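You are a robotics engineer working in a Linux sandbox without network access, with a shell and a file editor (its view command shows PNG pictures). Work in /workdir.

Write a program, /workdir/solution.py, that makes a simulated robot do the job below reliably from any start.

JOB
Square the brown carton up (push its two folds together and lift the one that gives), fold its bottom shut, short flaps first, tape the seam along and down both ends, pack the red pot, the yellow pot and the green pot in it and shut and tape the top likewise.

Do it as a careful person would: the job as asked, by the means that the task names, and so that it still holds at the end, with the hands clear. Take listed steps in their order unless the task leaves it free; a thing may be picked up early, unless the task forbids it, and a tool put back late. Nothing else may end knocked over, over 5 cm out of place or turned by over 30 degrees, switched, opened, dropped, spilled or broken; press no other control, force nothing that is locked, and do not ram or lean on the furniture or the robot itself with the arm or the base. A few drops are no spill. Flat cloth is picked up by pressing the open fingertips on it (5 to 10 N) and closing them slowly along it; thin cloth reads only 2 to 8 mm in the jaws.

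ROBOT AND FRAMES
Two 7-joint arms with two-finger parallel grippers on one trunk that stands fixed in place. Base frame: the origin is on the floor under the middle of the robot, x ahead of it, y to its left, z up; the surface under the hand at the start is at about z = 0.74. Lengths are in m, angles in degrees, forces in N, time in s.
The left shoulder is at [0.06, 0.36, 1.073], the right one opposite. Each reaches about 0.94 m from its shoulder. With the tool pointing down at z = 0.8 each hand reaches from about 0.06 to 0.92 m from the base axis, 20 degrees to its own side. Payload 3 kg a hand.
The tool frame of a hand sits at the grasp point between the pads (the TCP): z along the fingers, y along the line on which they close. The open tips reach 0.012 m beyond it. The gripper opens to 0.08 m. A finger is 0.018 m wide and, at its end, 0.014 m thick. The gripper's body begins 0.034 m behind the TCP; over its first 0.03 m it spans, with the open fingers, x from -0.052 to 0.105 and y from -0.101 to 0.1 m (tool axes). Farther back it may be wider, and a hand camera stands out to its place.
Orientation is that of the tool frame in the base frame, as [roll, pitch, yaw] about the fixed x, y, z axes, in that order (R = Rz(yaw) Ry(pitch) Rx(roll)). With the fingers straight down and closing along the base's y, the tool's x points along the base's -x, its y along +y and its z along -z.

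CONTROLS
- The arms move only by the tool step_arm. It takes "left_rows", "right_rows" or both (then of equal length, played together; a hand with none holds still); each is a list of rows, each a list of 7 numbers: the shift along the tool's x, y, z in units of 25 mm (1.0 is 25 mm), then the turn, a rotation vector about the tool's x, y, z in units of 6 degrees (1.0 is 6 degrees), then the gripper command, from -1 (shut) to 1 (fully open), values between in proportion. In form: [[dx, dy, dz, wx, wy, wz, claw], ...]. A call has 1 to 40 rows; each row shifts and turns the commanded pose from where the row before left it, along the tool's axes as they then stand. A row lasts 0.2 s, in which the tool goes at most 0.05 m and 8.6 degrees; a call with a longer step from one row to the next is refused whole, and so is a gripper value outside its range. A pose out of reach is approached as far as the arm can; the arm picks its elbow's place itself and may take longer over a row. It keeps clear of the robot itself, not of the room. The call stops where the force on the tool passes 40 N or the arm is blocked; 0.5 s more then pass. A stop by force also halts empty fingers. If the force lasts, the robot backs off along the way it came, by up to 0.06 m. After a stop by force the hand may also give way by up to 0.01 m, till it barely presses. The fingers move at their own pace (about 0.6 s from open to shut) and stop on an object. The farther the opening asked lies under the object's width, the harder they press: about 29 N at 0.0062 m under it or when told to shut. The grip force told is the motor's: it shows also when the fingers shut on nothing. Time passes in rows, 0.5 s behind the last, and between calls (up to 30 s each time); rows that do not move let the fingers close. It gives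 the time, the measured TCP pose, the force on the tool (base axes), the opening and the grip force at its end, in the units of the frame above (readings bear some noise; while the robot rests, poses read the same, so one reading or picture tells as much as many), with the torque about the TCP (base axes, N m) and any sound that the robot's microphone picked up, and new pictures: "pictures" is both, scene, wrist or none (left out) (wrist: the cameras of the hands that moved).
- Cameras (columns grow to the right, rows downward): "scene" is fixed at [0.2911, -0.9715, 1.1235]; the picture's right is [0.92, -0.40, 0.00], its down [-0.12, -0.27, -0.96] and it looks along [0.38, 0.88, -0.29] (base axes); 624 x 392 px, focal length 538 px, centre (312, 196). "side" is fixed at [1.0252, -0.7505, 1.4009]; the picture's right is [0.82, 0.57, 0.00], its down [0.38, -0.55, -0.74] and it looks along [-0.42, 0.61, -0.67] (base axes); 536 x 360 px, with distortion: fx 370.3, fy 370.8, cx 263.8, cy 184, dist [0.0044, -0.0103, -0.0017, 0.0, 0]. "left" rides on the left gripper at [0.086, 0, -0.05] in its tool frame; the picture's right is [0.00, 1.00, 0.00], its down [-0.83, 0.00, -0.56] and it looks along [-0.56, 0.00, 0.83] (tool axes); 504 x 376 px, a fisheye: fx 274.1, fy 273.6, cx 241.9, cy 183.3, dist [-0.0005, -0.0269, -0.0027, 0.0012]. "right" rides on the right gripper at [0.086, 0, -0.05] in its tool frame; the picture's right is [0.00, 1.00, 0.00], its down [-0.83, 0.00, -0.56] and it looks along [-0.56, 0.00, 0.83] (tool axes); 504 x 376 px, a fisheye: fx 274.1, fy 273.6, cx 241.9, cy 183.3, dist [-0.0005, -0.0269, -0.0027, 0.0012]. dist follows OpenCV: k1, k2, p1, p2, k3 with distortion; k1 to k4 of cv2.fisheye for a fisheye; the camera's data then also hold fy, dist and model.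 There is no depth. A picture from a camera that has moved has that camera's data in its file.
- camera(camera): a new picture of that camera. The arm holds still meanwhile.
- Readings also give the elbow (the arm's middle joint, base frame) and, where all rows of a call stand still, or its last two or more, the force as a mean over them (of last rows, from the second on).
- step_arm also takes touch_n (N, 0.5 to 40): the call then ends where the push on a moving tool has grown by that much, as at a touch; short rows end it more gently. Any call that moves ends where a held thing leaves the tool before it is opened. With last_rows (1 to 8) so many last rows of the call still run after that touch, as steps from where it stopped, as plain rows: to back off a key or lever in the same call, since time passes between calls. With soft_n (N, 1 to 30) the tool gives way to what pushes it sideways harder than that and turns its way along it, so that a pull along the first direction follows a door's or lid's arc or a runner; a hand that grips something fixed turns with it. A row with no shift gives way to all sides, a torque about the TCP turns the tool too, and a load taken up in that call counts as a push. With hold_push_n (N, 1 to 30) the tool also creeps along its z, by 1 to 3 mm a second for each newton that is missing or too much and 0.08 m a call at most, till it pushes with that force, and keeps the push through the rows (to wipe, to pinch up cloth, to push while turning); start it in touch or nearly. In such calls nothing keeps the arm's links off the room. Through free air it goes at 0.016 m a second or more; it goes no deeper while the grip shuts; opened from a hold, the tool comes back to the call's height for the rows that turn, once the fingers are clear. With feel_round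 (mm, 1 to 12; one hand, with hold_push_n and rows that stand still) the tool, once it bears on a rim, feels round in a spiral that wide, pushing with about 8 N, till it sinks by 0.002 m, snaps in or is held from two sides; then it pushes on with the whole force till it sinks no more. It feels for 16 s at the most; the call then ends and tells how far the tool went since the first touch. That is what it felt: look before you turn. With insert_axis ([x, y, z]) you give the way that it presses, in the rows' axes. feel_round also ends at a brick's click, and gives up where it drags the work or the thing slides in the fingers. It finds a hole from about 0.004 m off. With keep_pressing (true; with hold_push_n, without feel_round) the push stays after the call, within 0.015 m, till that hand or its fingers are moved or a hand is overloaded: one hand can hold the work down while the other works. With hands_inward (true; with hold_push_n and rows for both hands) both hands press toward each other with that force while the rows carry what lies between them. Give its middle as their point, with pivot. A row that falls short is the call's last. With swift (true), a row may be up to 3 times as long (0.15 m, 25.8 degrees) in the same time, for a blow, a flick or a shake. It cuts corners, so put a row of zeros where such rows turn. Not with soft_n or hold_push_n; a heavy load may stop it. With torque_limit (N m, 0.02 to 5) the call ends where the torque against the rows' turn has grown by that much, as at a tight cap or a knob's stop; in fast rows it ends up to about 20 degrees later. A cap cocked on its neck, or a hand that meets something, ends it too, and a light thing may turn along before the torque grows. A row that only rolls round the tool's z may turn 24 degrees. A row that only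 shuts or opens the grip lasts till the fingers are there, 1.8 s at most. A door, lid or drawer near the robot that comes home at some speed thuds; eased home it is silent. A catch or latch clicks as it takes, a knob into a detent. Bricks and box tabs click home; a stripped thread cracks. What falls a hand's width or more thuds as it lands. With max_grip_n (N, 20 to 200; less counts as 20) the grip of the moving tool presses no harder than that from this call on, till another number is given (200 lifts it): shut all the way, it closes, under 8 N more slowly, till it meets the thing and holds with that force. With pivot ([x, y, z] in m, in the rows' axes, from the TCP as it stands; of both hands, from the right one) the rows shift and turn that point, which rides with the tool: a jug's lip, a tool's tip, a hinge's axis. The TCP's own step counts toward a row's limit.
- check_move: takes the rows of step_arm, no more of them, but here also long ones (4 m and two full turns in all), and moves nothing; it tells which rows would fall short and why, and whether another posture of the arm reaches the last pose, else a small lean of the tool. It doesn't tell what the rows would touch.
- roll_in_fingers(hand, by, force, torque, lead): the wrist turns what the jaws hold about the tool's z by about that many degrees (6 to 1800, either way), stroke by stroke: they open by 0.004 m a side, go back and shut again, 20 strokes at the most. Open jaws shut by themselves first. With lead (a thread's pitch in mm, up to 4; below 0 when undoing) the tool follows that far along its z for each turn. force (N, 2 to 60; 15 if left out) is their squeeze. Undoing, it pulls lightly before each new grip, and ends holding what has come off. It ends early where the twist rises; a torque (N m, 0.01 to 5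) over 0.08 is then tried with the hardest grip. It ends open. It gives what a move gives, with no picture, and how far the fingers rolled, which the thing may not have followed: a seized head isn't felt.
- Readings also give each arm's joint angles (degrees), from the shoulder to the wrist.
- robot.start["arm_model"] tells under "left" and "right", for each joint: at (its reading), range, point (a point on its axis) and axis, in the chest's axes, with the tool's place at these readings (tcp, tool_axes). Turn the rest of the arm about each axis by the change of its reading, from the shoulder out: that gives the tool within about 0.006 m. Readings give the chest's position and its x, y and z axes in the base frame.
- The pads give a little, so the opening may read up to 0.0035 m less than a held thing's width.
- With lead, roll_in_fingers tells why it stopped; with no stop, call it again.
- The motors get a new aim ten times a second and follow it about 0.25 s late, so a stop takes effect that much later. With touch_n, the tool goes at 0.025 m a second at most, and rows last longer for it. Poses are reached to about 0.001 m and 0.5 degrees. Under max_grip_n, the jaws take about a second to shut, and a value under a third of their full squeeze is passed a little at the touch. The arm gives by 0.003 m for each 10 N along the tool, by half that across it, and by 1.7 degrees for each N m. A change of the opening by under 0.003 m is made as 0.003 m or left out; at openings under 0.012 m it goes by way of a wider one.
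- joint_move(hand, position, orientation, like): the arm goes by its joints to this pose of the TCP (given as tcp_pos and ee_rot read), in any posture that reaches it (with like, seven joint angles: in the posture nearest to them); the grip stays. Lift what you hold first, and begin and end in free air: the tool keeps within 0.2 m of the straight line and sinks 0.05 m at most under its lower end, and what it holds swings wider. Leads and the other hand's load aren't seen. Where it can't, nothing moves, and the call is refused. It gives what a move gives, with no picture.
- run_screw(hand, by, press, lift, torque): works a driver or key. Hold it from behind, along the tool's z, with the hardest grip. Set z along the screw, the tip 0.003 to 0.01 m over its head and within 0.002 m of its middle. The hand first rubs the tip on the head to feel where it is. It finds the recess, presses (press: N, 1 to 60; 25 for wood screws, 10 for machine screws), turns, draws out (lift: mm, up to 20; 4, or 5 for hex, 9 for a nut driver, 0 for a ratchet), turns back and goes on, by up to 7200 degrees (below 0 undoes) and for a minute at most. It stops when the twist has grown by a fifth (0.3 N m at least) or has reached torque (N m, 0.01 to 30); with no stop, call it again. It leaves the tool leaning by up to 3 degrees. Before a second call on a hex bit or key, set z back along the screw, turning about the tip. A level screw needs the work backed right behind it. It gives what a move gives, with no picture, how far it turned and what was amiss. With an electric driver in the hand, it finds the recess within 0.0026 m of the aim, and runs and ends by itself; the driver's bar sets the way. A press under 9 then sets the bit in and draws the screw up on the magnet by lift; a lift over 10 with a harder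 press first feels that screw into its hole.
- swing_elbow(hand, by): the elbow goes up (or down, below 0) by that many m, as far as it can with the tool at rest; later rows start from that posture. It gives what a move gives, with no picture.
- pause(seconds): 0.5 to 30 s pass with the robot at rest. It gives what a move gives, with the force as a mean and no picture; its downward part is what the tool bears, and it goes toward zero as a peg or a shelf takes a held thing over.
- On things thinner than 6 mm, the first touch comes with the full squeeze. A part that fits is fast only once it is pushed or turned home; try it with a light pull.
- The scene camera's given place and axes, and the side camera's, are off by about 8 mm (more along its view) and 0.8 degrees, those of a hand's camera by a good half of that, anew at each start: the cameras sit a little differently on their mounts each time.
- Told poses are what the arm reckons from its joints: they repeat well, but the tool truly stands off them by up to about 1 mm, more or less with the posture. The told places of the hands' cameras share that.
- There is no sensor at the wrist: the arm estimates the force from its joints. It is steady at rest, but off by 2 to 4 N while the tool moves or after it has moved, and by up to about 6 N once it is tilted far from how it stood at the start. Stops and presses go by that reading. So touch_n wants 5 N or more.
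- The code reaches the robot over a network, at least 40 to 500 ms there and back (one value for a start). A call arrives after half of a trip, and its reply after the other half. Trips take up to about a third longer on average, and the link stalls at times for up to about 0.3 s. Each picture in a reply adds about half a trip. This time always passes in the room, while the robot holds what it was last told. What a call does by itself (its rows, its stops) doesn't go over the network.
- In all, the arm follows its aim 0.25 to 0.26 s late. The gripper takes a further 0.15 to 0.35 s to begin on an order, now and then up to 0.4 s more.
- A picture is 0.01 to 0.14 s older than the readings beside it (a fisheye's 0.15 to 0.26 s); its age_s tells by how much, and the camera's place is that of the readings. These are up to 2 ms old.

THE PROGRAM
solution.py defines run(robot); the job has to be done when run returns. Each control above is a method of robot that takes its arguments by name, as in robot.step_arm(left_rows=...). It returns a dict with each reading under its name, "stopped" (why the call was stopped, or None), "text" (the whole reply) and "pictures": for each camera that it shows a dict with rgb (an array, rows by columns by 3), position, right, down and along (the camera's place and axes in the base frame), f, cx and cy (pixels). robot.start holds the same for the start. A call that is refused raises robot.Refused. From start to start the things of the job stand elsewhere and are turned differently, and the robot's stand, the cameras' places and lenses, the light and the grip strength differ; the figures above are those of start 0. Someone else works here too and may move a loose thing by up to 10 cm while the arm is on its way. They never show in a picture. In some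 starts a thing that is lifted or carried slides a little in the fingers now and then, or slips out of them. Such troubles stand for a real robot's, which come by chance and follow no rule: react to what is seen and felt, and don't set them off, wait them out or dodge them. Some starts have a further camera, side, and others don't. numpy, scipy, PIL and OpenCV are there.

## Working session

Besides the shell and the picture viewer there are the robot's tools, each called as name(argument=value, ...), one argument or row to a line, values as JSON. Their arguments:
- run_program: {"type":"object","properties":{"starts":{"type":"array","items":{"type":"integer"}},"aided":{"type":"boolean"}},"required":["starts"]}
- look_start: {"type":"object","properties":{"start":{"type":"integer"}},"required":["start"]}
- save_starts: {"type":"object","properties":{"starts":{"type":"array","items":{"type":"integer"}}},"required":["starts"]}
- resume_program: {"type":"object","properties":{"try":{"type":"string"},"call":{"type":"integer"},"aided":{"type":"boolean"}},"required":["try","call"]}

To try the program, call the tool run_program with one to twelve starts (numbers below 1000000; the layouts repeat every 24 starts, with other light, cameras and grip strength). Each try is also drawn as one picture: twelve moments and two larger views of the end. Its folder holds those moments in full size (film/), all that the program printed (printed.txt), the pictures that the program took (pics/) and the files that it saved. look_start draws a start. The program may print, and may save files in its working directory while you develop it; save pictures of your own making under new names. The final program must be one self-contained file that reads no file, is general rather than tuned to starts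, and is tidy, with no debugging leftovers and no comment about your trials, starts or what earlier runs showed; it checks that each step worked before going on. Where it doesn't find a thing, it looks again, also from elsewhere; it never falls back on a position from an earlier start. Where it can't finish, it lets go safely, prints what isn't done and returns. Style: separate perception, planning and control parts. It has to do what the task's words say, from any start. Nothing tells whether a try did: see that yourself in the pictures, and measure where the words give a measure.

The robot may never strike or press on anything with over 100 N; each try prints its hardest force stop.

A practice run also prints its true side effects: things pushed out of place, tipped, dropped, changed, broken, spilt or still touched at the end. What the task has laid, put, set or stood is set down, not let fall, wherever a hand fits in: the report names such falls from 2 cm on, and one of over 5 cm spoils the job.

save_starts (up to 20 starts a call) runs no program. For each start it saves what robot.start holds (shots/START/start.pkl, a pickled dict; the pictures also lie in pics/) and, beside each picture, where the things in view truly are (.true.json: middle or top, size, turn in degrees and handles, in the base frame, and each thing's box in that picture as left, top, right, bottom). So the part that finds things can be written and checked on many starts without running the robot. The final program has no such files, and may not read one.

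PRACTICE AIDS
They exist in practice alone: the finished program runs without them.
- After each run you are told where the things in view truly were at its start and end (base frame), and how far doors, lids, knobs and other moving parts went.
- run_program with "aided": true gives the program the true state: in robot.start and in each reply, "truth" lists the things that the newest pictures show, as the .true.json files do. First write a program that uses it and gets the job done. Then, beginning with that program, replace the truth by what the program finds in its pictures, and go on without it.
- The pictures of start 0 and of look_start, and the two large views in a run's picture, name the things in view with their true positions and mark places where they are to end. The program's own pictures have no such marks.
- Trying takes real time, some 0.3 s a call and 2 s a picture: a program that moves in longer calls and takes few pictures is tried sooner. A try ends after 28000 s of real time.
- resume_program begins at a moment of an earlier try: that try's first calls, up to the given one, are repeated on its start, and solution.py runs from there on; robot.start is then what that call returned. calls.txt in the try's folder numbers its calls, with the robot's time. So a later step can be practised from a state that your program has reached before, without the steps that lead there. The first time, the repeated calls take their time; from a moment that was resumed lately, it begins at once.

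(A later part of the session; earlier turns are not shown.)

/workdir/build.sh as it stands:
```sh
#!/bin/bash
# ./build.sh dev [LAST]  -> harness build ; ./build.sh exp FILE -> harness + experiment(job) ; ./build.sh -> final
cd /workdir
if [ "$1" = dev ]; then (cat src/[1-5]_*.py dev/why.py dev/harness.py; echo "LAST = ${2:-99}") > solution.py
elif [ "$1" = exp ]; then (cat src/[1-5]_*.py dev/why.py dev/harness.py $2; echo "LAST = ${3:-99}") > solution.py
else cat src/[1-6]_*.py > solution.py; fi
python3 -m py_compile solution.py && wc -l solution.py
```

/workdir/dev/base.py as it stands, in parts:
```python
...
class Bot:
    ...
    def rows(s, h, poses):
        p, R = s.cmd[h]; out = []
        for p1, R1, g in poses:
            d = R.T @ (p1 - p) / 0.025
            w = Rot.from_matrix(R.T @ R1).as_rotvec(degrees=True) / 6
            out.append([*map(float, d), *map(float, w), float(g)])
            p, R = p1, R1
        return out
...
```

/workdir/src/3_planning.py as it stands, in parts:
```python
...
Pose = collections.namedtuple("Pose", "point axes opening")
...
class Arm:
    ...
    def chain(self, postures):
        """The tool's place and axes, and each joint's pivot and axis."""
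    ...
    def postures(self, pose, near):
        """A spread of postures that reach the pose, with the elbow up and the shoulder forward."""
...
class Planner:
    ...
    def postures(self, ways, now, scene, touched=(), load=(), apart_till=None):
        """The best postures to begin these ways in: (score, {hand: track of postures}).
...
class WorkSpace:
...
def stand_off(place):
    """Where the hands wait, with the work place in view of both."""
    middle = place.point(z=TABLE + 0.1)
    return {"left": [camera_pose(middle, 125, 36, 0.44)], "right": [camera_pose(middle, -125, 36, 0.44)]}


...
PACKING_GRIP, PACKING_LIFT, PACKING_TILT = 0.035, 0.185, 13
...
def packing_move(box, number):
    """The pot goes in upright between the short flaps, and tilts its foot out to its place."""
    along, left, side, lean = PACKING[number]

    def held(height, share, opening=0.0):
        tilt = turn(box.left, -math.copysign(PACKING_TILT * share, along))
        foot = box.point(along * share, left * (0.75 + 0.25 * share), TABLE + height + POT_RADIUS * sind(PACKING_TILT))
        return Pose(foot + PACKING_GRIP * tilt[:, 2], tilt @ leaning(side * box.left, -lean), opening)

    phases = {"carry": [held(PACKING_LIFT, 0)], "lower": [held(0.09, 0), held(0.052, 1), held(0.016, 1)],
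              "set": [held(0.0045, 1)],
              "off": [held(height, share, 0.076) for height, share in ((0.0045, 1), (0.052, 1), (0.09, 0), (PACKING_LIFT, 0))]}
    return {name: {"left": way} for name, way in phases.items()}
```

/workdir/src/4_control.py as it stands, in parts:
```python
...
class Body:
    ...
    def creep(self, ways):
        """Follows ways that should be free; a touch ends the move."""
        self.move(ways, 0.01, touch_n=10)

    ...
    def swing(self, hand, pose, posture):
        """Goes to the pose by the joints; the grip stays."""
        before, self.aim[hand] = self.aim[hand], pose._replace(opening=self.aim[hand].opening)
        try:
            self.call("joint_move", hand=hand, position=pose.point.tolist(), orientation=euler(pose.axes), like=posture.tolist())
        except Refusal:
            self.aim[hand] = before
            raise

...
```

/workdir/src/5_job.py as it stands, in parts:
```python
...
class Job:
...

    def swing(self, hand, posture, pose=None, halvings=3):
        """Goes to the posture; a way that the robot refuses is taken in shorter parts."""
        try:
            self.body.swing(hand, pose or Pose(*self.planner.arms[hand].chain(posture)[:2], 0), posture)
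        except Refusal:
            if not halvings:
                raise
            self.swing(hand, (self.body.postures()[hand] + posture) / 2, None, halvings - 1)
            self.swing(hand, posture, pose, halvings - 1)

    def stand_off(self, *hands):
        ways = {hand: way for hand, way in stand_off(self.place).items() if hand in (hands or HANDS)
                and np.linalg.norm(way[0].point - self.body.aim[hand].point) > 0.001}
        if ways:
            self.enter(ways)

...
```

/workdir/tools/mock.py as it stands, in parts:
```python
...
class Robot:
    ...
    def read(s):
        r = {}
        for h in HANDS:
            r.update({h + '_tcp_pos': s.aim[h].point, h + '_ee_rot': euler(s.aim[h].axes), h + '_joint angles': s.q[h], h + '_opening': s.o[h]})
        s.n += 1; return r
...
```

```bash
cd /workdir && cat src/2_perception.py
```

```text
# ======================================================================================
# Perception
# ======================================================================================

def colour_masks(rgb):
    """The picture in units of the table's colour, and a mask for each colour of the job."""
    smooth = cv2.GaussianBlur(rgb.astype(np.float32), (0, 0), 0.8) + 2
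    blueness = np.log(smooth[..., 2] / smooth[..., 0])
    lit = smooth[..., 1] > 50
    table = np.median(smooth[lit & (blueness > np.percentile(blueness[lit], 95) - 0.08)], axis=0)
    light = np.log(smooth / table)
    red, blue, level = light[..., 0] - light[..., 1], light[..., 2] - light[..., 1], light[..., 1]
    masks = {
        "table": (np.abs(red) < 0.06) & (np.abs(blue) < 0.09) & (red - blue < 0.11) & (level > -1.2),
        "card": (red > 0.26) & (red < 0.5) & (blue < -0.34) & (blue > -0.68) & (level > -1.5),
        "red": (red > 0.55) & (blue > -0.65) & (red > -1.8 * blue),
        "yellow": (red > 0.05) & (red < 0.47) & (blue < -0.7),
        "green": (red < -0.17) & (blue < -0.25),
        "orange": (red > 0.47) & (blue < -0.6) & (red < -1.3 * blue),
        "white": (red > 0.03) & (red < 0.18) & (blue > -0.22) & (red - blue > 0.08) & (level > 0.05),
    }
    return rgb.astype(np.float32) / table, masks


class View:
    """A fisheye picture. `mount` is its camera's shared, learnt error of place and aim."""

    def __init__(self, picture, mount):
        self.image, self.masks = colour_masks(picture["rgb"])
        self.mount = mount
        self.told_eye = np.array(picture["position"], float)
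        told = np.array([picture["right"], picture["down"], picture["along"]], float)
        self.told_axes = Rotation.from_matrix(told).as_matrix()
        self.focal = vec(picture["f"], picture.get("fy", picture["f"]))
        self.centre = vec(picture["cx"], picture["cy"])
        self.lens = np.r_[np.asarray(picture["dist"], float)[::-1], 1.0]

    @property
    def eye(self):
        return self.told_eye + self.mount[:3] @ self.told_axes

    @property
    def axes(self):
        return Rotation.from_rotvec(self.mount[3:]).as_matrix() @ self.told_axes

    def project(self, points):
        local = (points - self.eye) @ self.axes.T
        radius = np.hypot(local[..., 0], local[..., 1]) + 1e-12
        angle = np.minimum(np.arctan2(radius, local[..., 2]), 1.6)
        bent = angle * np.polyval(self.lens, angle ** 2)
        return local[..., :2] * (bent / radius)[..., None] * self.focal + self.centre

    def rays(self, pixels):
        flat = (np.asarray(pixels, float) - self.centre) / self.focal
        bent = np.hypot(flat[..., 0], flat[..., 1]) + 1e-12
        angle = bent = np.minimum(bent, 1.3)
        for _ in range(8):
            angle = bent / np.polyval(self.lens, angle ** 2)
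        sideways = flat / (np.linalg.norm(flat, axis=-1, keepdims=True) + 1e-12) * np.sin(angle)[..., None]
        return np.concatenate([sideways, np.cos(angle)[..., None]], axis=-1) @ self.axes

    def on_level(self, pixels, z):
        rays = self.rays(pixels)
        return self.eye + rays * ((z - self.eye[2]) / np.minimum(rays[..., 2], -1e-3))[..., None]

    def sample(self, image, pixels):
        """Values between the pixels; zero outside the picture."""
        grid = np.atleast_3d(np.moveaxis(pixels, -1, 0)).astype(np.float32)
        values = cv2.remap(image.astype(np.float32), grid[0], grid[1], cv2.INTER_LINEAR)
        return values.reshape(pixels.shape[:-1] + image.shape[2:])

    def shows(self, colour, points):
        """Whether the picture has that colour where these points are."""
        return self.sample(self.masks[colour], self.project(points)) > 0.5

    def without(self, solids):
        """The view with no colours where these solids are."""
        hidden = np.zeros(self.image.shape[:2], np.uint8)
        for solid in solids:
            cv2.fillConvexPoly(hidden, cv2.convexHull(self.project(solid.corners).astype(np.int32)), 1)
        shown = cv2.dilate(hidden, np.ones((7, 7))) == 0
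        view = copy.copy(self)
        view.masks = {colour: mask & shown for colour, mask in self.masks.items()}
        return view


def covered(solids, eye, rays):
    return np.min([solid.range(eye, rays) for solid in solids], axis=0) < np.inf


def outline_samples(view, solids):
    """Points on the solids' common outline: weights of their corners, pixels and normals."""
    corners = np.vstack([solid.corners for solid in solids])
    weights, middles, ways, first = [], [], [], 0
    for solid in solids:
        for i, j in solid.outline(view.eye) + first:
            count = int(np.clip(np.linalg.norm(np.diff(view.project(corners[[i, j]]), axis=0)) / 5, 1, 40))
            share = (np.arange(count) + 0.5) / count
            block = np.zeros((count, len(corners)))
            block[:, i], block[:, j] = 1 - share, share
            weights.append(block)
            middles += [solid.corners.mean(axis=0)] * count
            ways += [unit(corners[j] - corners[i])] * count
        first += len(solid.corners)
    weights = np.vstack(weights)
    points = weights @ corners
    pixels = view.project(points)
    tangents = view.project(points + 1e-4 * np.array(ways)) - pixels
    normals = tangents[:, ::-1] * (1, -1) / (np.linalg.norm(tangents, axis=1, keepdims=True) + 1e-12)
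    inward = view.project(points + 1e-3 * (np.array(middles) - points)) - pixels
    normals *= -np.sign(np.sum(normals * inward, axis=1))[:, None]
    inside = np.all((pixels > 3) & (pixels < np.array(view.image.shape[1::-1]) - 4), axis=1)
    keep = inside & ~covered(solids, view.eye, view.rays(pixels + 0.3 * normals))
    return weights[keep], pixels[keep], normals[keep]


def find_edges(view, pixels, normals, reach):
    """For each outline point, how far along its normal the table begins, if it does."""
    offsets = np.arange(-reach - 4, reach + 5)
    line = pixels[:, None] + offsets[:, None] * normals[:, None]
    colours = view.sample(view.image, line)
    table = view.sample(view.masks["table"], line)
    slope = np.zeros(table.shape)
    slope[:, 1:-1] = np.linalg.norm(colours[:, 2:] - colours[:, :-2], axis=2)
    k = np.arange(4, len(offsets) - 4)
    fits = (table[:, k + 3] + table[:, k + 4] > 0.9) & (table[:, k - 1] + table[:, k - 2] < 0.8)
    peak = (slope[:, k] >= slope[:, k - 1]) & (slope[:, k] >= slope[:, k + 1]) & (slope[:, k] > 0.12)
    score = fits * peak * np.sqrt(slope[:, k]) / (1 + (offsets[k] / reach) ** 2)
    best, rows = k[score.argmax(axis=1)], np.arange(len(pixels))
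    before, top, after = (slope[rows, best + step] for step in (-1, 0, 1))
    return offsets[best] + 0.5 * (after - before) / (2 * top - before - after + 1e-9), score.max(axis=1) > 0


def fit_outline(build, start, slack, views, reaches=(16, 8, 4, 3, 3), mounts=()):
    """Adjusts a model's values till its outline lies on the edges seen against the table.

    `build` makes the solids from the values and `slack` says how far each may be off.
    The cameras' `mounts` are adjusted along with them. Gives the values and the share
    of the outline's edges that agree.
    """
    count = len(start)
    prior = np.concatenate([start] + [np.zeros(6) for _ in mounts])
    slack = np.concatenate([slack] + [np.repeat([0.004, 0.008], 3) for _ in mounts])
    values = np.concatenate([start, *mounts])

    def model(trial):
        for i, mount in enumerate(mounts):
            mount[:] = trial[count + 6 * i:count + 6 * i + 6]
        return build(trial[:count])

    def misses(trial, matches):
        corners = np.vstack([solid.corners for solid in model(trial)])
        return np.concatenate([np.sum((view.project(weights @ corners) - found) * normals, axis=1)
                               for view, weights, found, normals in matches])

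    agreement = 0.0
    for reach in reaches:
        solids, matches = model(values), []
        for view in views:
            weights, pixels, normals = outline_samples(view, solids)
            if len(pixels):
                shift, seen = find_edges(view, pixels, normals, reach)
                matches.append((view, weights[seen], (pixels + shift[:, None] * normals)[seen], normals[seen]))
        if sum(len(match[1]) for match in matches) < 8:
            return values[:count], 0.0
        error = misses(values, matches)
        slopes = np.column_stack([(misses(values + 0.001 * step, matches) - error) / 0.001
                                  for step in np.diag(slack)])
        change = np.zeros(len(values))
        for _ in range(8):
            trust = 1 / (1 + ((error + slopes @ change) / (0.2 * reach)) ** 2)
            change = -np.linalg.solve(slopes.T @ (slopes * trust[:, None]) + 4 * np.eye(len(values)),
                                      slopes.T @ (trust * error) + 4 * (values - prior) / slack)
        values = values + change * slack
        agreement = np.mean(np.abs(error + slopes @ change) < 1.5)
    model(values)
    return values[:count], agreement


def overlap(views, solids, colours, room):
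    """How well the solids cover what has these colours, and nothing of the bare table (0 to 1)."""
    right = wrong = 0
    for view in views:
        pixels = np.stack(np.meshgrid(*(np.arange(0, n, 3) for n in view.image.shape[1::-1])), axis=-1)
        inside = covered(solids, view.eye, view.rays(pixels))
        around = cv2.dilate(inside.astype(np.uint8), np.ones((11, 11))).astype(bool) & ~inside
        around &= room.holds(view.on_level(pixels, TABLE))
        coloured = np.any([view.masks[colour][::3, ::3] for colour in colours], axis=0)
        right += np.sum(inside & coloured)
        wrong += np.sum(inside & view.masks["table"][::3, ::3]) + np.sum(around & coloured)
    return right / (right + wrong + 15)


def search(views, marks, region, step, yaws):
    """The pose in the region at which marked points of a thing best show their colours."""
    xs, ys = (np.arange(low, high + step / 2, step) for low, high in region)
    places = np.stack(np.meshgrid(xs, ys, [0.0], indexing="ij"), axis=-1).reshape(-1, 1, 3)
    scores = np.zeros((len(yaws), len(places)))
    for view in views:
        for colour, points, weight in marks:
            votes = view.masks[colour].astype(np.float32)
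            if colour != "table" and weight > 0:
                votes -= view.masks["table"]
            for i, yaw in enumerate(yaws):
                scores[i] += weight * view.sample(votes, view.project(places + points @ turn(Z, yaw).T)).mean(axis=1)
    i, j = np.unravel_index(scores.argmax(), scores.shape)
    return Thing(*places[j, 0, :2], yaws[i])


def circle(x, y, z, radius, count=8):
    angles = np.arange(count) * 2 * np.pi / count
    return np.c_[x + radius * np.cos(angles), y + radius * np.sin(angles), np.full(count, z)]


def pose_of(thing):
    return vec(thing.x, thing.y, thing.yaw)


def find_room(views):
    """The table's near edge and its sides, and the leaflet."""
    xs, ys = np.arange(0.2, 1.0, 0.005), np.arange(-1.2, 0.9, 0.005)
    grid = np.stack(np.meshgrid(xs, ys, [TABLE], indexing="ij"), axis=-1)[:, :, 0]
    table = np.any([view.shows("table", grid) for view in views], axis=0).astype(np.uint8)
    table = cv2.morphologyEx(table, cv2.MORPH_OPEN, np.ones((7, 7))).astype(bool)
    if table.sum() < 4000:
        raise Failure("the table is not in view")
    edge = np.percentile(xs[table.argmax(axis=0)][table.any(axis=0)], 30)
    strip = table[(xs > edge + 0.03) & (xs < edge + 0.25)]
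    room = Room(edge + 0.005, np.median(ys[::-1][strip[:, ::-1].argmax(axis=1)]), np.median(ys[strip.argmax(axis=1)]))

    across = np.linspace(-0.2, 0.2, 11)
    face = np.array([(0.364 * up, side, TABLE + up) for up in (0.008, 0.03, 0.1) for side in across])
    before = np.array([(-0.012, side, TABLE) for side in across])
    beside = np.array([(ahead, side, TABLE) for ahead in (0, 0.03) for side in (-0.23, 0.23)])
    marks = [("white", face, 2), ("white", before, -1), ("table", beside, 1)]
    guess = search(views, marks, ((edge + 0.2, edge + 0.65), (room.right, room.left)), 0.015, np.arange(-24, 25, 6))
    values, _ = fit_outline(lambda v: leaflet_solids(Thing(*v)), pose_of(guess), vec(0.02, 0.03, 5), views, (8, 4, 3))
    if overlap(views, leaflet_solids(Thing(*values)), ["white"], room) > 0.5:
        room.leaflet = Thing(*values)
    return room


def find_pot(views, colour, scene):
    """The pot of that colour, if it stands on the table."""
    top = TABLE + POT_HEIGHT
    marks = [(colour, circle(0, 0, top, 0.021), 1), (colour, circle(0, 0, top, 0.04), -1),
             ("table", circle(0, 0, top, 0.04), 0.3), ("orange", circle(0, 0, top, 0.045), -1)]
    views = [view.without(lying_gun_solids(scene.gun)) for view in views] if scene.gun else views
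    guess = search(views, marks, scene.room.region(0.02), 0.007, [0])
    values, agreement = fit_outline(lambda v: pot_solids(Thing(*v)), pose_of(guess)[:2], vec(0.01, 0.01), views, (10, 5, 3, 3))
    pot = Thing(*values)
    return pot if agreement > 0.6 and overlap(views, pot_solids(pot), [colour], scene.room) > 0.55 else None


def find_gun(views, room):
    """The tape gun, if it lies on the table."""
    top = GUN_MIDDLE + 0.0255
    handle = np.array([(ahead, 0, GUN_MIDDLE + 0.012) for ahead in np.linspace(-0.05, 0.05, 5)])
    hub = vec(*ROLL, 0)
    roll = search(views, [("orange", circle(0, 0, top, 0.044), 1), ("red", circle(0, 0, top, 0.022), 1)],
                  room.region(0.03), 0.008, [0])
    middle = search(views, [("red", handle - hub, 1)], ((roll.x, roll.x), (roll.y, roll.y)), 1, np.arange(-180, 180, 2))
    start = vec(*middle.point(-hub[0], -hub[1])[:2], middle.yaw)
    values, agreement = fit_outline(lambda v: lying_gun_solids(Thing(*v)), start, vec(0.01, 0.01, 4), views, (10, 5, 3, 3))
    gun = Thing(*values)
    return gun if agreement > 0.55 and overlap(views, lying_gun_solids(gun), ["red", "orange"], room) > 0.75 else None


def find_carton(views, guesses, room, spread=0.14, turns=30, least=0.85):
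    """The carton in the best fitting of the guessed shapes, at the guessed place or near it."""
    def searched(guess):
        shares = np.random.default_rng(0).uniform(0.03, 0.97, (10, 3))
        inner = np.vstack([s.corners[0] + shares @ (s.corners[[1, 3, 4]] - s.corners[0]) for s in guess.solids()])
        place = search(views, [("card", (inner - guess.point(z=0)) @ turn(Z, guess.yaw), 1)],
                       [(c - spread, c + spread) for c in (guess.x, guess.y)],
                       0.014, guess.yaw + np.arange(-turns, turns + 1, 7.5))
        return replace(guess, x=place.x, y=place.y, yaw=place.yaw)

    best, best_worth = None, 0.0
    for start in itertools.chain(guesses, map(searched, guesses)):
        values, agreement = fit_outline(lambda v: start.changed(v).solids(), *start.freedom(), views, (20, 12, 6, 4, 3, 3))
        found = start.changed(values)
        quality = overlap(views, found.solids(), ["card", "orange"], room)
        if quality > least and agreement > least - 0.45 and quality + 0.2 * agreement > best_worth:
            best, best_worth = found, quality + 0.2 * agreement
        if best_worth > 1.12:
            break
    return best


def calibrate(views, scene, mounts):
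    """Learns the cameras' mounts from all that lies on the table, and sharpens its places."""
    colours = list(scene.pots)

    def things(v):
        pots = {colour: Thing(*v[6 + 2 * i:8 + 2 * i]) for i, colour in enumerate(colours)}
        return replace(scene, carton=Tube(*v[:3]), gun=Thing(*v[3:6]), pots=pots)

    start = np.concatenate([pose_of(scene.carton), pose_of(scene.gun)]
                           + [pose_of(scene.pots[colour])[:2] for colour in colours])
    slack = vec(*[0.02, 0.02, 5] * 2, *[0.02, 0.02] * len(colours))
    values, agreement = fit_outline(lambda v: things(v).solids(), start, slack, views, (16, 10, 6, 4, 3, 3), mounts)
    return things(values), agreement


def handle_width(view):
    """How wide the held gun's handle looks, in pixels: it changes much if the gun tilts in the fingers."""
    return np.median(view.masks["red"][60:180].sum(axis=1))


def taped(views, box, points, normal):
    """The share of these points on the box at which a view shows a band that is more orange than the card."""
    across = np.linspace(-0.008, 0.008, 5)[:, None] * box.left
    seen = np.zeros(len(points), bool)
    for view in views:
        if unit(view.eye - points.mean(axis=0)) @ normal > 0.25:
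            patches = [view.sample(view.image, view.project(points[:, None] + side * box.left + across)).mean(axis=1)
                       for side in (0, -0.05, 0.05)]
            middle, *sides = (np.log((patch[:, 0] + 0.01) / (patch[:, 2] + 0.01)) for patch in patches)
            seen |= middle > np.maximum(*sides) + 0.15
    return seen.mean()


def seam_is_taped(views, box):
    points = np.array([box.point(along, z=box.rim + CARD) for along in np.linspace(-0.095, 0.095, 12)])
    return taped(views, box, points, Z) > 0.9


def end_is_taped(views, box, side):
    points = np.array([box.point(side * (LENGTH / 2 + CARD), z=box.rim - down) for down in (0.018, 0.026, 0.034)])
    return taped(views, box, points, side * box.ahead) > 0.9


def pot_in_box(views, colour, box):
    """Whether the views show that colour inside the box."""
    inside = np.array([box.point(along, left, TABLE + POT_HEIGHT) for along in np.linspace(-0.1, 0.1, 41)
                       for left in np.linspace(-0.07, 0.07, 29)])
    return any(view.shows(colour, inside).sum() > 25 for view in views)
```

```bash
cd /workdir && awk '/== 10/{f=1} f' runs/060_start25/log.txt | cut -c1-330 | head -24
```

```text
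== 10 pack the red pot call 283
 #284 cam l #285 cam r ov0.88    find_pot red T(0.8603 0.2403 0.0) | [0.86, 0.239, 0.76]
 #288 cam l ov0.96    find_pot red T(0.8611 0.2402 0.0) | [0.86, 0.239, 0.76]
 #289 482s creep(plan["grip"]) l lag[-0.1 -0.4 0.4] F[0 2 -1] o73.8   
 #290 cam l ov0.97 #291 484s grip(hand, 0) l lag[-0.2 -0.3 0.3] F[-0 2 -1] o54.1   G39
 INHAND red po [-9.  0. 12.] tilt 0 #292 cam l #293 487s ["lift"], 0.025) l lag[-0.4 -0.2 -0.4] F[1 3 0] o54.1   
  #295 FAIL joint_move the robot refused a move: it found no way there; nothing moved REFUSED left {'left': [23.0, 43.0, 14.0, 73.0, -39.0, 75.0, -69.0], 'right': [-8.0, -8.0, 23.0, 116.0, 8.0, 67.0, -43.0]} [22.0, 45.0, 27.0, 72.0, -47.0, 84.0, -56.0] [0.665, -0.018, 0.966]
  #297 FAIL joint_move the robot refused a move: it found no way there; nothing moved REFUSED left {'left': [23.0, 44.0, 20.0, 72.0, -43.0, 80.0, -62.0], 'right': [-8.0, -8.0, 23.0, 116.0, 8.0, 67.0, -43.0]} [22.0, 45.0, 27.0, 72.0, -47.0, 84.0, -56.0] [0.665, -0.018, 0.966]
  #299 FAIL joint_move the robot refused a move: it found no way there; nothing moved REFUSED left {'left': [24.0, 44.0, 21.0, 72.0, -44.0, 81.0, -60.0], 'right': [-8.0, -8.0, 23.0, 116.0, 8.0, 67.0, -43.0]} [22.0, 45.0, 27.0, 72.0, -47.0, 84.0, -56.0] [0.665, -0.018, 0.966]
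  #301 FAIL joint_move the robot refused a move: it found no way there; nothing moved REFUSED left {'left': [25.0, 44.0, 21.0, 72.0, -44.0, 82.0, -58.0], 'right': [-8.0, -8.0, 23.0, 116.0, 8.0, 67.0, -43.0]} [22.0, 45.0, 27.0, 72.0, -47.0, 84.0, -56.0] [0.665, -0.018, 0.966]
!! TROUBLE the robot refused a move: it found no way there; nothing moved
  #302 FAIL step_arm a move was cut short: left hand out of reach, approached as far as the arm can
 INHAND red po [-9.  0. 12.] tilt 0 #306 cam l #307 499s ["lower"], 0.015) l lag[-0.4 -0.3 0.3] F[0 1 -1] o54.1   
 #308 501s settle(plan["set"]) l lag[-0.5 -0.4 0.0] F[1 2 1] o54.1   
 #309 503s grip(hand, plan["off"][hand][0].opening) l lag[-0.5 -0.4 0.0] F[0 2 1] o68.2   G0
 #310 505s ["off"], 0.02) l lag[0.2 0.0 0.6] F[1 2 -1] o68.2   
 #313 cam l #314 cam r ov0.99    find_carton B(0.6522 -0.0500 -22.0 90.1 1.0 -53/-51 0/-6) | front [0.68, 0.021, 0.792] yaw -22.0 tilt 90 M [ 0.652  -0.0505  0.843 ] bb=90 bt=-52 fb=90 ft=-52 lb=90 rb=90 rw=90
 #315 cam l #316 cam r ov0.87    find_pot red T(0.8610 0.2399 0.0) | [0.86, 0.239, 0.76]
 #317 cam l #318 cam r ov0.84    find_pot yellow T(0.6213 0.2253 0.0) | [0.62, 0.225, 0.76]
 #319 cam l #320 cam r ov0.85    find_pot green T(0.8307 0.1511 0.0) | [0.83, 0.15, 0.76]
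 #321 cam l #322 cam r ov0.87    find_pot red T(0.8610 0.2399 0.0) | [0.86, 0.239, 0.76]
 #325 cam l ov0.96    find_pot red T(0.8615 0.2399 0.0) | [0.86, 0.239, 0.76]
 #326 519s creep(plan["grip"]) l lag[0.1 0.4 0.5] F[-0 3 0] o73.9   
 #327 cam l ov0.97 #328 521s grip(hand, 0) l lag[0.1 0.4 0.5] F[-1 3 0] o54.1   G39
```

```bash
cd /workdir && grep -n -B7 -A3 "TROUBLE the hand has lost\|TROUBLE a move was cut short\|SLID" runs/060_start33/log.txt | grep -v REFUSED | cut -c1-260 | head -90; ls runs/060_start33 | grep -v view | head -30
```

```text
23- #48 cam l #49 cam r ov0.87    find_pot red T(0.8423 0.0459 0.0) | [0.842, 0.047, 0.76]
24- #50 cam l #51 cam r ov0.91    find_pot yellow T(0.6141 0.2042 0.0) | [0.614, 0.204, 0.76]
25- #52 cam l #53 cam r ov0.84    find_pot green T(0.8199 -0.0362 0.0) | [0.82, -0.036, 0.76]
26- #56 cam l ov0.84    find_pot red T(0.8480 0.0477 0.0) | [0.842, 0.047, 0.76]
27- #57 82s creep(plan["grip"]) l lag[0.4 0.2 0.4] F[0 2 -0] o73.6   
28- #58 cam l ov0.91 #59 85s grip(hand, 0) l lag[0.4 0.2 0.0] F[0 1 -0] o54.0   G35
29- INHAND red po [-8. -0.  2.] tilt 0 #60 cam l  #61 FAIL step_arm a move was cut short: stopped in row 3 (left hand): the held thing left the tool; the commanded pose is now the measured one
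30:!! TROUBLE a move was cut short: stopped in row 3 (left hand): the held thing left the tool; the commanded pose is now the measured one
31- #62 89s grip(hand, pose.opening) l lag[-0.3 -0.1 0.1] F[0 1 -1] o50.4   G0
32- #63 92s {hand: [back, shifted(back, np.clip(1.0 l lag[0.9 -0.4 0.8] F[1 1 -0] o50.4   
33- #66 cam l #67 cam r ov1.00    find_carton T(0.6822 -0.1743 -109.4 2.2) | front [0.682, -0.174, 0.742] yaw -109.0 tilt 0 
--
107-== 7 tape the bottom call 222
108- #223 cam l #224 cam r ov0.99    find_carton B(0.6165 -0.0613 -22.9 89.2 0.0 43/43 92/92) | front [0.647, 0.009, 0.866] yaw 157.0 tilt 90 M [ 0.616 -0.061  0.917] bb=43 fb=43 lb=87 rb=87 rw=89
109- #225 cam l #226 cam r    taped 0.00
110- #229 cam r ov0.96    find_gun T(0.6009 -0.6394 9.8) | [[0.6, -0.639, 0.769]] 10.0
111- #230 358s creep(plan["grip"]) r lag[-0.5 0.2 0.0] F[-0 1 3] o60.0   
112- #231 cam r ov0.97 #232 361s grip(hand, 0) r lag[-0.5 0.2 -0.2] F[0 1 3] o22.0   G35
113- INHAND red ta [-29.  17.   0.] tilt 0 #233 cam r  #234 FAIL step_arm a move was cut short: stopped in row 7 (right hand): the held thing left the tool; the commanded pose is now the measured one
114:!! TROUBLE a move was cut short: stopped in row 7 (right hand): the held thing left the tool; the commanded pose is now the measured one
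115- #237 cam l #238 cam r ov0.99    find_carton B(0.6166 -0.0612 -23.0 89.2 0.0 43/43 92/92) | front [0.647, 0.009, 0.866] yaw 157.0 tilt 90 M [ 0.616 -0.061  0.917] bb=43 fb=43 lb=87 rb=87 rw=89
116- #239 cam l #240 cam r ov0.66    find_gun None | [[0.6, -0.64, 0.769]] 10.0
117- #244 cam l #245 cam r ov0.90    find_gun T(0.5730 -0.7002 23.7) | [[0.6, -0.64, 0.769]] 10.0
--
256- #519 cam l #520 cam r ov0.86    find_pot yellow T(0.6141 0.2039 0.0) | [0.614, 0.204, 0.76]
257- #521 cam l #522 cam r ov0.79    find_pot green T(0.7794 0.1461 0.0) | [0.779, 0.146, 0.76]
258- #523 cam l #524 cam r ov0.87    find_pot red T(0.7266 0.2128 0.0) | [0.726, 0.214, 0.76]
259- #527 cam l ov0.95    find_pot red T(0.7275 0.2133 0.0) | [0.726, 0.214, 0.76]
260- #528 778s creep(plan["grip"]) l lag[0.8 -0.1 0.2] F[-1 1 0] o74.0   
261- #529 cam l ov0.97 #530 781s grip(hand, 0) l lag[0.8 -0.1 0.2] F[-1 1 0] o54.4   G35
262- INHAND red po [-8.  0. 12.] tilt 0 #531 cam l  #532 FAIL step_arm a move was cut short: stopped in row 5 (left hand): the held thing left the tool; the commanded pose is now the measured one
263:!! TROUBLE a move was cut short: stopped in row 5 (left hand): the held thing left the tool; the commanded pose is now the measured one
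264-FAILED 10 pack the red pot
calls.txt
film
film.png
log.txt
pics
printed.txt
solution.py
state00.pkl
state01.pkl
state02.pkl
state03.pkl
state04.pkl
state05.pkl
state06.pkl
state07.pkl
state08.pkl
state09.pkl
state10.pkl
```

```bash
cd /workdir && sed -n 1,75p runs/060_start33/log.txt | grep -v REFUSED | cut -c1-200 | sed -n 8,62p; sed -n 113,128p runs/060_start33/log.txt | cut -c1-200; tail -12 runs/060_start33/printed.txt | cut -c1-300
```

```text
 ov0.95    find_pot green T(0.8202 -0.0363 0.0) | [0.82, -0.036, 0.76]
    calibrate 0.954 [array([-2. , -0.9,  3.9, -1.5, -8.5,  1. ]), array([ 3.9,  0.4,  4.2, -5.2, -4.5,  1.3])]
== 1 put the pots aside call 25
 #26 cam l #27 cam r ov0.86    find_pot red T(0.8422 0.0455 0.0) | [0.842, 0.047, 0.76]
 #28 cam l #29 cam r ov0.91    find_pot yellow T(0.6555 0.1842 0.0) | [0.655, 0.185, 0.76]
 #30 cam l #31 cam r ov0.84    find_pot green T(0.8198 -0.0369 0.0) | [0.82, -0.036, 0.76]
 #34 cam l ov0.97    find_pot yellow T(0.6549 0.1849 0.0) | [0.655, 0.185, 0.76]
 #35 51s creep(plan["grip"]) l lag[-0.0 0.2 -0.1] F[-1 1 -1] o74.0   
 #36 cam l ov0.98 #37 54s grip(hand, 0) l lag[0.1 0.2 0.0] F[-1 1 -1] o54.4   G35
 INHAND yellow [-0.  0.  7.] tilt 0 #38 cam l #39 55s ["lift"], 0.025) l lag[-0.0 0.4 0.2] F[-0 1 -2] o54.4   
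 #40 56s ["carry"], 0.025) l lag[0.1 0.5 -0.3] F[-1 1 -0] o52.8   
 INHAND yellow [-13.  -0.  24.] tilt 0 #41 cam l #42 58s ["lower"], 0.015) l lag[-0.8 0.7 -7.4] F[-4 2 15] o52.8   
  #43 FAIL step_arm a move was cut short: stopped in row 2 (left hand): the force on the tool changed by as much as was asked; the commanded pose now 
 #44 61s grip(hand, plan["off"][hand][0].opening) l lag[1.1 0.1 0.1] F[-0 1 -0] o67.6   G0
 #45 63s ["off"], 0.02) l lag[0.6 -0.4 0.6] F[0 1 -1] o67.6   
 #48 cam l #49 cam r ov0.87    find_pot red T(0.8423 0.0459 0.0) | [0.842, 0.047, 0.76]
 #50 cam l #51 cam r ov0.91    find_pot yellow T(0.6141 0.2042 0.0) | [0.614, 0.204, 0.76]
 #52 cam l #53 cam r ov0.84    find_pot green T(0.8199 -0.0362 0.0) | [0.82, -0.036, 0.76]
 #56 cam l ov0.84    find_pot red T(0.8480 0.0477 0.0) | [0.842, 0.047, 0.76]
 #57 82s creep(plan["grip"]) l lag[0.4 0.2 0.4] F[0 2 -0] o73.6   
 #58 cam l ov0.91 #59 85s grip(hand, 0) l lag[0.4 0.2 0.0] F[0 1 -0] o54.0   G35
 INHAND red po [-8. -0.  2.] tilt 0 #60 cam l  #61 FAIL step_arm a move was cut short: stopped in row 3 (left hand): the held thing left the tool; the commanded pose is now the measured one
!! TROUBLE a move was cut short: stopped in row 3 (left hand): the held thing left the tool; the commanded pose is now the measured one
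 #62 89s grip(hand, pose.opening) l lag[-0.3 -0.1 0.1] F[0 1 -1] o50.4   G0
 #63 92s {hand: [back, shifted(back, np.clip(1.0 l lag[0.9 -0.4 0.8] F[1 1 -0] o50.4   
 #66 cam l #67 cam r ov1.00    find_carton T(0.6822 -0.1743 -109.4 2.2) | front [0.682, -0.174, 0.742] yaw -109.0 tilt 0 
 #68 cam l #69 cam r ov0.87    find_pot red T(0.8533 0.0537 0.0) | [0.854, 0.055, 0.76]
 #70 cam l #71 cam r ov0.91    find_pot yellow T(0.6139 0.2038 0.0) | [0.614, 0.204, 0.76]
 #72 cam l #73 cam r ov0.84    find_pot green T(0.8198 -0.0367 0.0) | [0.82, -0.036, 0.76]
 #74 cam l #75 cam r ov0.87    find_pot red T(0.8533 0.0537 0.0) | [0.854, 0.055, 0.76]
 #76 cam l #77 cam r ov0.91    find_pot yellow T(0.6138 0.2039 0.0) | [0.614, 0.204, 0.76]
 #78 cam l #79 cam r ov0.84    find_pot green T(0.8198 -0.0366 0.0) | [0.82, -0.036, 0.76]
 #82 cam l ov0.93    find_pot red T(0.8547 0.0544 0.0) | [0.854, 0.055, 0.76]
 #83 117s creep(plan["grip"]) l lag[-0.2 0.1 0.4] F[-0 2 0] o73.6   
 #84 cam l ov0.99 #85 119s grip(hand, 0) l lag[-0.2 0.1 0.4] F[-0 2 0] o54.4   G35
 INHAND red po [-6.  0.  4.] tilt 0 #86 cam l #87 121s ["lift"], 0.025) l lag[-0.1 0.1 0.3] F[-1 2 -1] o54.4   
 #88 122s ["carry"], 0.025) l lag[-0.3 -0.2 0.0] F[-1 1 -1] o54.4   
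 INHAND red po [-5.  0.  5.] tilt 0 #89 cam l #90 123s ["lower"], 0.015) l lag[0.1 -0.2 0.5] F[-0 2 -1] o54.4   
 #91 124s settle(plan["set"]) l lag[-0.1 -0.5 0.2] F[-1 2 -1] o54.4   
 #92 126s grip(hand, plan["off"][hand][0].opening) l lag[-0.1 -0.5 0.3] F[-1 2 0] o68.4   G0
 #93 128s ["off"], 0.02) l lag[0.1 -0.3 0.1] F[1 1 -1] o68.4   
 #96 cam l #97 cam r ov0.83    find_pot red T(0.8841 0.0994 0.0) | [0.884, 0.1, 0.76]
 #98 cam l #99 cam r ov0.91    find_pot yellow T(0.6142 0.2039 0.0) | [0.614, 0.204, 0.76]
 #100 cam l #101 cam r ov0.85    find_pot green T(0.8199 -0.0365 0.0) | [0.82, -0.036, 0.76]
 #104 cam l ov0.95    find_pot green T(0.8201 -0.0377 0.0) | [0.82, -0.036, 0.76]
 #105 152s creep(plan["grip"]) l lag[0.6 -0.2 0.4] F[-3 1 -1] o74.0   
 #106 cam l ov0.98 #107 154s grip(hand, 0) l lag[0.5 -0.2 0.1] F[-2 1 -1] o54.0   G35
 INHAND green  [-5.  0.  5.] tilt 0 #108 cam l #109 155s ["lift"], 0.025) l lag[0.5 0.2 0.4] F[-2 2 -2] o54.0   
 #110 158s ["carry"], 0.025) l lag[0.4 -0.8 0.6] F[-1 1 -2] o54.0   
 INHAND green  [-4.  0.  5.] tilt 0 #111 cam l #112 159s ["lower"], 0.015) l lag[-0.1 -0.3 0.8] F[-1 0 -1] o54.0   
 #113 160s settle(plan["set"]) l lag[-0.1 -0.5 0.4] F[-1 0 0] o54.0   
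 #114 162s grip(hand, plan["off"][hand][0].opening) l lag[-0.1 -0.6 0.4] F[-1 1 0] o68.0   G0
 #115 164s ["off"], 0.02) l lag[0.2 -0.8 0.9] F[-1 1 -1] o68.0   
 #118 cam l #119 cam r ov0.83    find_pot red T(0.8837 0.0992 0.0) | [0.884, 0.1, 0.76]
 #120 cam l #121 cam r ov0.91    find_pot yellow T(0.6138 0.2039 0.0) | [0.614, 0.204, 0.76]
 INHAND red ta [-29.  17.   0.] tilt 0 #233 cam r  #234 FAIL step_arm a move was cut short: stopped in row 7 (right hand): the held thing left the tool; the commanded pose is now the measured one
!! TROUBLE a move was cut short: stopped in row 7 (right hand): the held thing left the tool; the commanded pose is now the measured one
 #237 cam l #238 cam r ov0.99    find_carton B(0.6166 -0.0612 -23.0 89.2 0.0 43/43 92/92) | front [0.647, 0.009, 0.866] yaw 157.0 tilt 90 M [ 0.616 -0.061  0.917] bb=43 fb=43 lb=87 rb=87 rw=89
 #239 cam l #240 cam r ov0.66    find_gun None | [[0.6, -0.64, 0.769]] 10.0
 #244 cam l #245 cam r ov0.90    find_gun T(0.5730 -0.7002 23.7) | [[0.6, -0.64, 0.769]] 10.0
 #249 cam l #250 cam r ov0.80    find_pot red T(0.8847 0.0994 0.0) | [0.884, 0.1, 0.76]
 #251 cam l #252 cam r ov0.82    find_pot yellow T(0.6141 0.2039 0.0) | [0.614, 0.204, 0.76]
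 #253 cam l #254 cam r ov0.78    find_pot green T(0.7795 0.1456 0.0) | [0.779, 0.146, 0.76]
 #255 cam l #256 cam r ov0.99    find_carton B(0.6168 -0.0612 -23.0 89.2 0.0 43/43 92/92) | front [0.647, 0.009, 0.866] yaw 157.0 tilt 90 M [ 0.616 -0.061  0.917] bb=43 fb=43 lb=87 rb=87 rw=89
 #257 cam l #258 cam r    taped 0.00
 #261 cam r ov0.97    find_gun T(0.5740 -0.7000 24.1) | [[0.573, -0.7, 0.769]] 24.0
 #262 391s creep(plan["grip"]) r lag[0.2 0.2 0.4] F[0 -2 1] o59.6   
 #263 cam r ov0.99 #264 393s grip(hand, 0) r lag[0.2 0.0 0.4] F[0 -2 1] o22.0   G35
 INHAND red ta [-30.  18.  -0.] tilt 0 #265 cam r #266 396s ["lift"], 0.025) r lag[-0.5 -0.1 0.7] F[2 0 -4] o22.0 roller[-0.5  0.1  1.5]  
    handle_width 151.0
 INHAND red ta [-29.  17.   0.] tilt 0 #267 cam r    handle_width 150.5
A move was cut short: stopped in row 3 (left hand): the held thing left the tool; the comm
A move was cut short: stopped in row 7 (right hand): the held thing left the tool; the com
The robot refused a move: it found no way there; nothing moved.
The robot refused a move: it found no way there; nothing moved.
The robot refused a move: it found no way there; nothing moved.
The robot refused a move: it found no way there; nothing moved.
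A move was cut short: stopped in row 5 (left hand): the held thing left the tool; the comm
FAILED 10 pack the red pot
```

View /workdir/runs/060_start33/film.png

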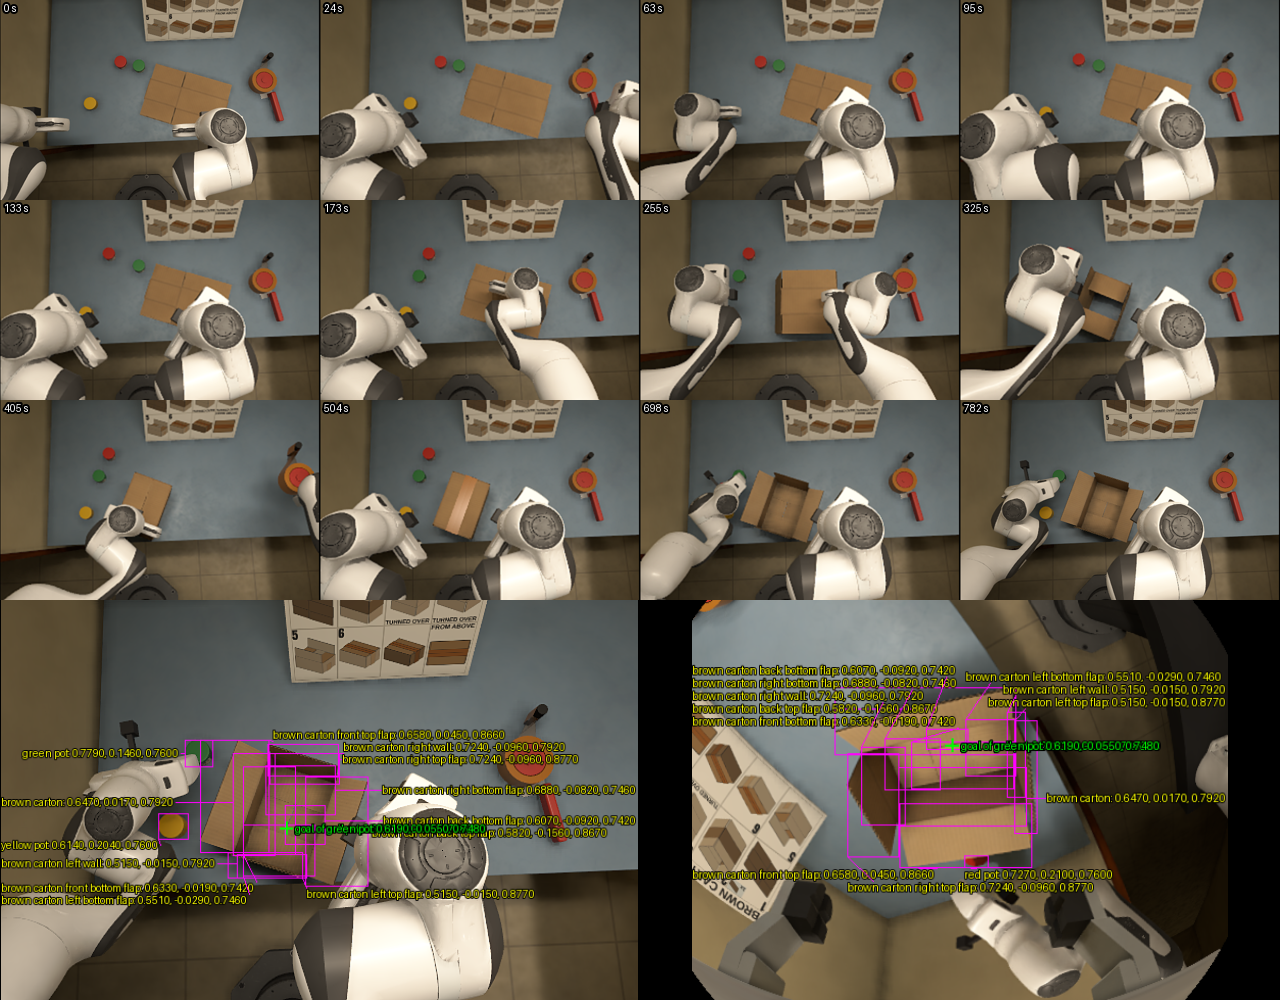

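```bash
cd /workdir && python3 - <<'E'
import re
p='src/5_job.py'; s=open(p).read()
old=s[s.index('    def swing(self, hand, posture, pose=None'):s.index('    def stand_off(self, *hands)')]
new='''    def swing(self, hand, posture, pose=None, halvings=3):
        """Goes to the posture. A way that the robot refuses is taken in parts, and at last by rows."""
        pose = Pose(*(pose or self.planner.arms[hand].chain(posture))[:2], self.body.aim[hand].opening)
        try:
            self.body.swing(hand, pose, posture)
        except Refusal:
            if halvings:
                self.swing(hand, (self.body.postures()[hand] + posture) / 2, None, halvings - 1)
                self.swing(hand, posture, pose, halvings - 1)
            else:
                self.body.creep({hand: [pose]})

'''
s=s.replace(old,new); open(p,'w').write(s)
p='src/4_control.py'; s=open(p).read()
s=s.replace("before, self.aim[hand] = self.aim[hand], pose._replace(opening=self.aim[hand].opening)","before, self.aim[hand] = self.aim[hand], pose")
open(p,'w').write(s)
p='src/3_planning.py'; s=open(p).read()
s=s.replace('''    phases = {"carry": [held(PACKING_LIFT, 0)], "lower": [held(0.09, 0), held(0.052, 1), held(0.016, 1)],
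              "set": [held(0.0045, 1)],
              "off": [held(height, share, 0.076) for height, share in ((0.0045, 1), (0.052, 1), (0.09, 0), (PACKING_LIFT, 0))]}''',
'''    phases = {"carry": [held(0.24, 0)], "lower": [held(0.09, 0), held(0.052, 1), held(0.016, 1)],
              "set": [held(0.0045, 1)],
              "off": [held(height, share, 0.076) for height, share in ((0.0045, 1), (0.052, 1), (0.09, 0), (0.24, 0))]}''')
open(p,'w').write(s)
E
./build.sh dev
```

```text
2071 solution.py
```

resume_program(
  try="060_start25",
  call=283,
  aided=true,
)

```text
start 25: the program ran to its end; ended at 612 s after 125 calls; force stops 0; side effects: none; picture: runs/061_start25/film.png
truly, at the start (base frame, m): brown carton middle [0.736, -0.131, 0.742], turned -88.0 degrees; red pot middle [0.787, 0.044, 0.76], turned 31.0 degrees; brown carton inside top [0.692, -0.132, 0.818], turned -88.0 degrees; yellow pot middle [0.673, 0.036, 0.76], turned -179.0 degrees; green pot middle [0.786, 0.161, 0.76], turned 45.0 degrees; brown carton back bottom flap middle [0.654, -0.284, 0.751], turned to 0.0 degrees (shut 90.0, open 0.0); brown carton right bottom flap middle [0.659, -0.319, 0.744], turned to -0.0 degrees (shut 90.0, open 0.0); brown carton back wall middle [0.742, -0.28, 0.751], turned to 178.0 degrees (shut 90.0, open 0.0); brown carton right wall middle [0.744, -0.316, 0.744], turned to 2.0 degrees (shut 90.0, open 0.0); brown carton front bottom flap middle [0.647, -0.134, 0.742], turned to 0.0 degrees (shut 90.0, open 0.0); brown carton back top flap middle [0.831, -0.277, 0.751], turned to 0.0 degrees (shut 90.0, open 0.0); brown carton left bottom flap middle [0.65, -0.099, 0.748], turned to 0.0 degrees (shut 90.0, open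 0.0); brown carton right top flap middle [0.829, -0.312, 0.744], turned to -0.0 degrees (shut 90.0, open 0.0); brown carton left wall middle [0.735, -0.095, 0.748], turned to 2.0 degrees (shut 90.0, open 0.0); red tape gun middle [0.785, -0.493, 0.769], turned -10.0 degrees; brown carton front top flap middle [0.825, -0.127, 0.742], turned to 0.0 degrees (shut 90.0, open 0.0)
truly, at the end (base frame, m): brown carton middle [0.68, 0.021, 0.792], turned -22.0 degrees; red pot middle [0.863, 0.24, 0.76], turned 31.0 degrees; brown carton inside top [0.651, -0.05, 0.748], turned -22.0 degrees; yellow pot middle [0.62, 0.225, 0.76], turned -179.0 degrees; green pot middle [0.83, 0.15, 0.76], turned 90.0 degrees; brown carton front top flap middle [0.691, 0.049, 0.867], turned to -51.7 degrees (shut 90.0, open 0.0); brown carton back top flap middle [0.612, -0.15, 0.867], turned to -51.9 degrees (shut 90.0, open 0.0); brown carton left top flap middle [0.548, -0.008, 0.877], turned to 0.0 degrees (shut 90.0, open 0.0); brown carton front bottom flap middle [0.666, -0.014, 0.742], turned to 90.2 degrees (shut 90.0, open 0.0); brown carton right top flap middle [0.756, -0.092, 0.877], turned to -0.0 degrees (shut 90.0, open 0.0); brown carton right wall middle [0.756, -0.092, 0.792], turned to 89.5 degrees (shut 90.0, open 0.0); brown carton right bottom flap middle [0.72, -0.078, 0.746], turned to 89.9 degrees (shut 90.0, open 0.0); brown carton back wall middle [0.624, -0.122, 0.792], turned to 90.5 degrees (shut 90.0, open 0.0); brown carton left bottom flap middle [0.584, -0.022, 0.746], turned to 89.9 degrees (shut 90.0, open 0.0); brown carton left wall middle [0.548, -0.008, 0.792], turned to 89.5 degrees (shut 90.0, open 0.0); brown carton back bottom flap middle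 [0.638, -0.086, 0.742], turned to 90.0 degrees (shut 90.0, open 0.0)
truly, parts that move: brown carton back bottom flap turns from 90 (shut) to 0 (open) degrees: 0 at the start, -4.8 to 90.3 on the way, 90 at the end; brown carton right bottom flap turns from 90 (shut) to 0 (open) degrees: -0 at the start, -0 to 161.6 on the way, 89.9 at the end; brown carton back wall turns from 90 (shut) to 0 (open) degrees: 178 at the start, 45 to 178 on the way, 90.5 at the end; brown carton right wall turns from 90 (shut) to 0 (open) degrees: 2 at the start, 2 to 135.1 on the way, 89.5 at the end; brown carton front bottom flap turns from 90 (shut) to 0 (open) degrees: 0 at the start, -4.6 to 90.3 on the way, 90.2 at the end; brown carton back top flap turns from 90 (shut) to 0 (open) degrees: 0 at the start, -102.3 to 2.9 on the way, -51.9 at the end; brown carton left bottom flap turns from 90 (shut) to 0 (open) degrees: 0 at the start, 0 to 162.8 on the way, 89.9 at the end; brown carton right top flap turns from 90 (shut) to 0 (open) degrees: -0 at the start, -0 to -0 on the way, -0 at the end
The arms cannot reach it.
The arms cannot reach it.
The arms cannot reach it.
The arms cannot reach it.
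The arms cannot reach it.
FAILED 10 pack the red pot
```

```bash
cd /workdir && cut -c1-220 runs/061_start25/log.txt | head -14
```

```text
== 10 pack the red pot call 283
 #284 cam l #285 cam r ov0.87    find_pot red T(0.8606 0.2403 0.0) | [0.86, 0.239, 0.76]
 #288 cam l ov0.95    find_pot red T(0.8611 0.2399 0.0) | [0.86, 0.239, 0.76]
 #289 482s creep(plan["grip"]) l lag[0.2 -0.0 -0.1] F[1 1 0] o73.8   
 #290 cam l ov0.97 #291 484s grip(hand, 0) l lag[0.2 -0.0 -0.1] F[1 1 0] o54.1   G39
 INHAND red po [-9.  0. 12.] tilt 0 #292 cam l #293 487s ["lift"], 0.025) l lag[0.2 -0.3 -0.1] F[0 3 -0] o54.1   
    low score -0.20 [arms -0.008 /18]
!! TROUBLE the arms cannot reach it
 INHAND red po [-9. -0. 12.] tilt 0 #296 cam l #297 491s ["lower"], 0.015) l lag[-0.3 -0.0 0.5] F[-1 2 -2] o54.1   
 #298 492s settle(plan["set"]) l lag[-0.3 -0.2 -0.1] F[0 2 0] o54.1   
 #299 494s grip(hand, plan["off"][hand][0].opening) l lag[-0.3 -0.2 -0.1] F[0 2 0] o68.2   G0
 #300 496s ["off"], 0.02) l lag[0.6 -0.3 0.8] F[0 2 -1] o68.2   
 #303 cam l #304 cam r ov0.99    find_carton B(0.6522 -0.0500 -21.9 90.1 1.0 -53/-51 0/-5) | front [0.68, 0.021, 0.792] yaw -22.0 tilt 90 M [ 0.652  -0.0505  0.843 ] bb=90 bt=-52 fb=90 ft=-52 lb=90 rb=90 rw=90
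 #305 cam l #306 cam r ov0.87    find_pot red T(0.8615 0.2399 0.0) | [0.86, 0.239, 0.76]
```

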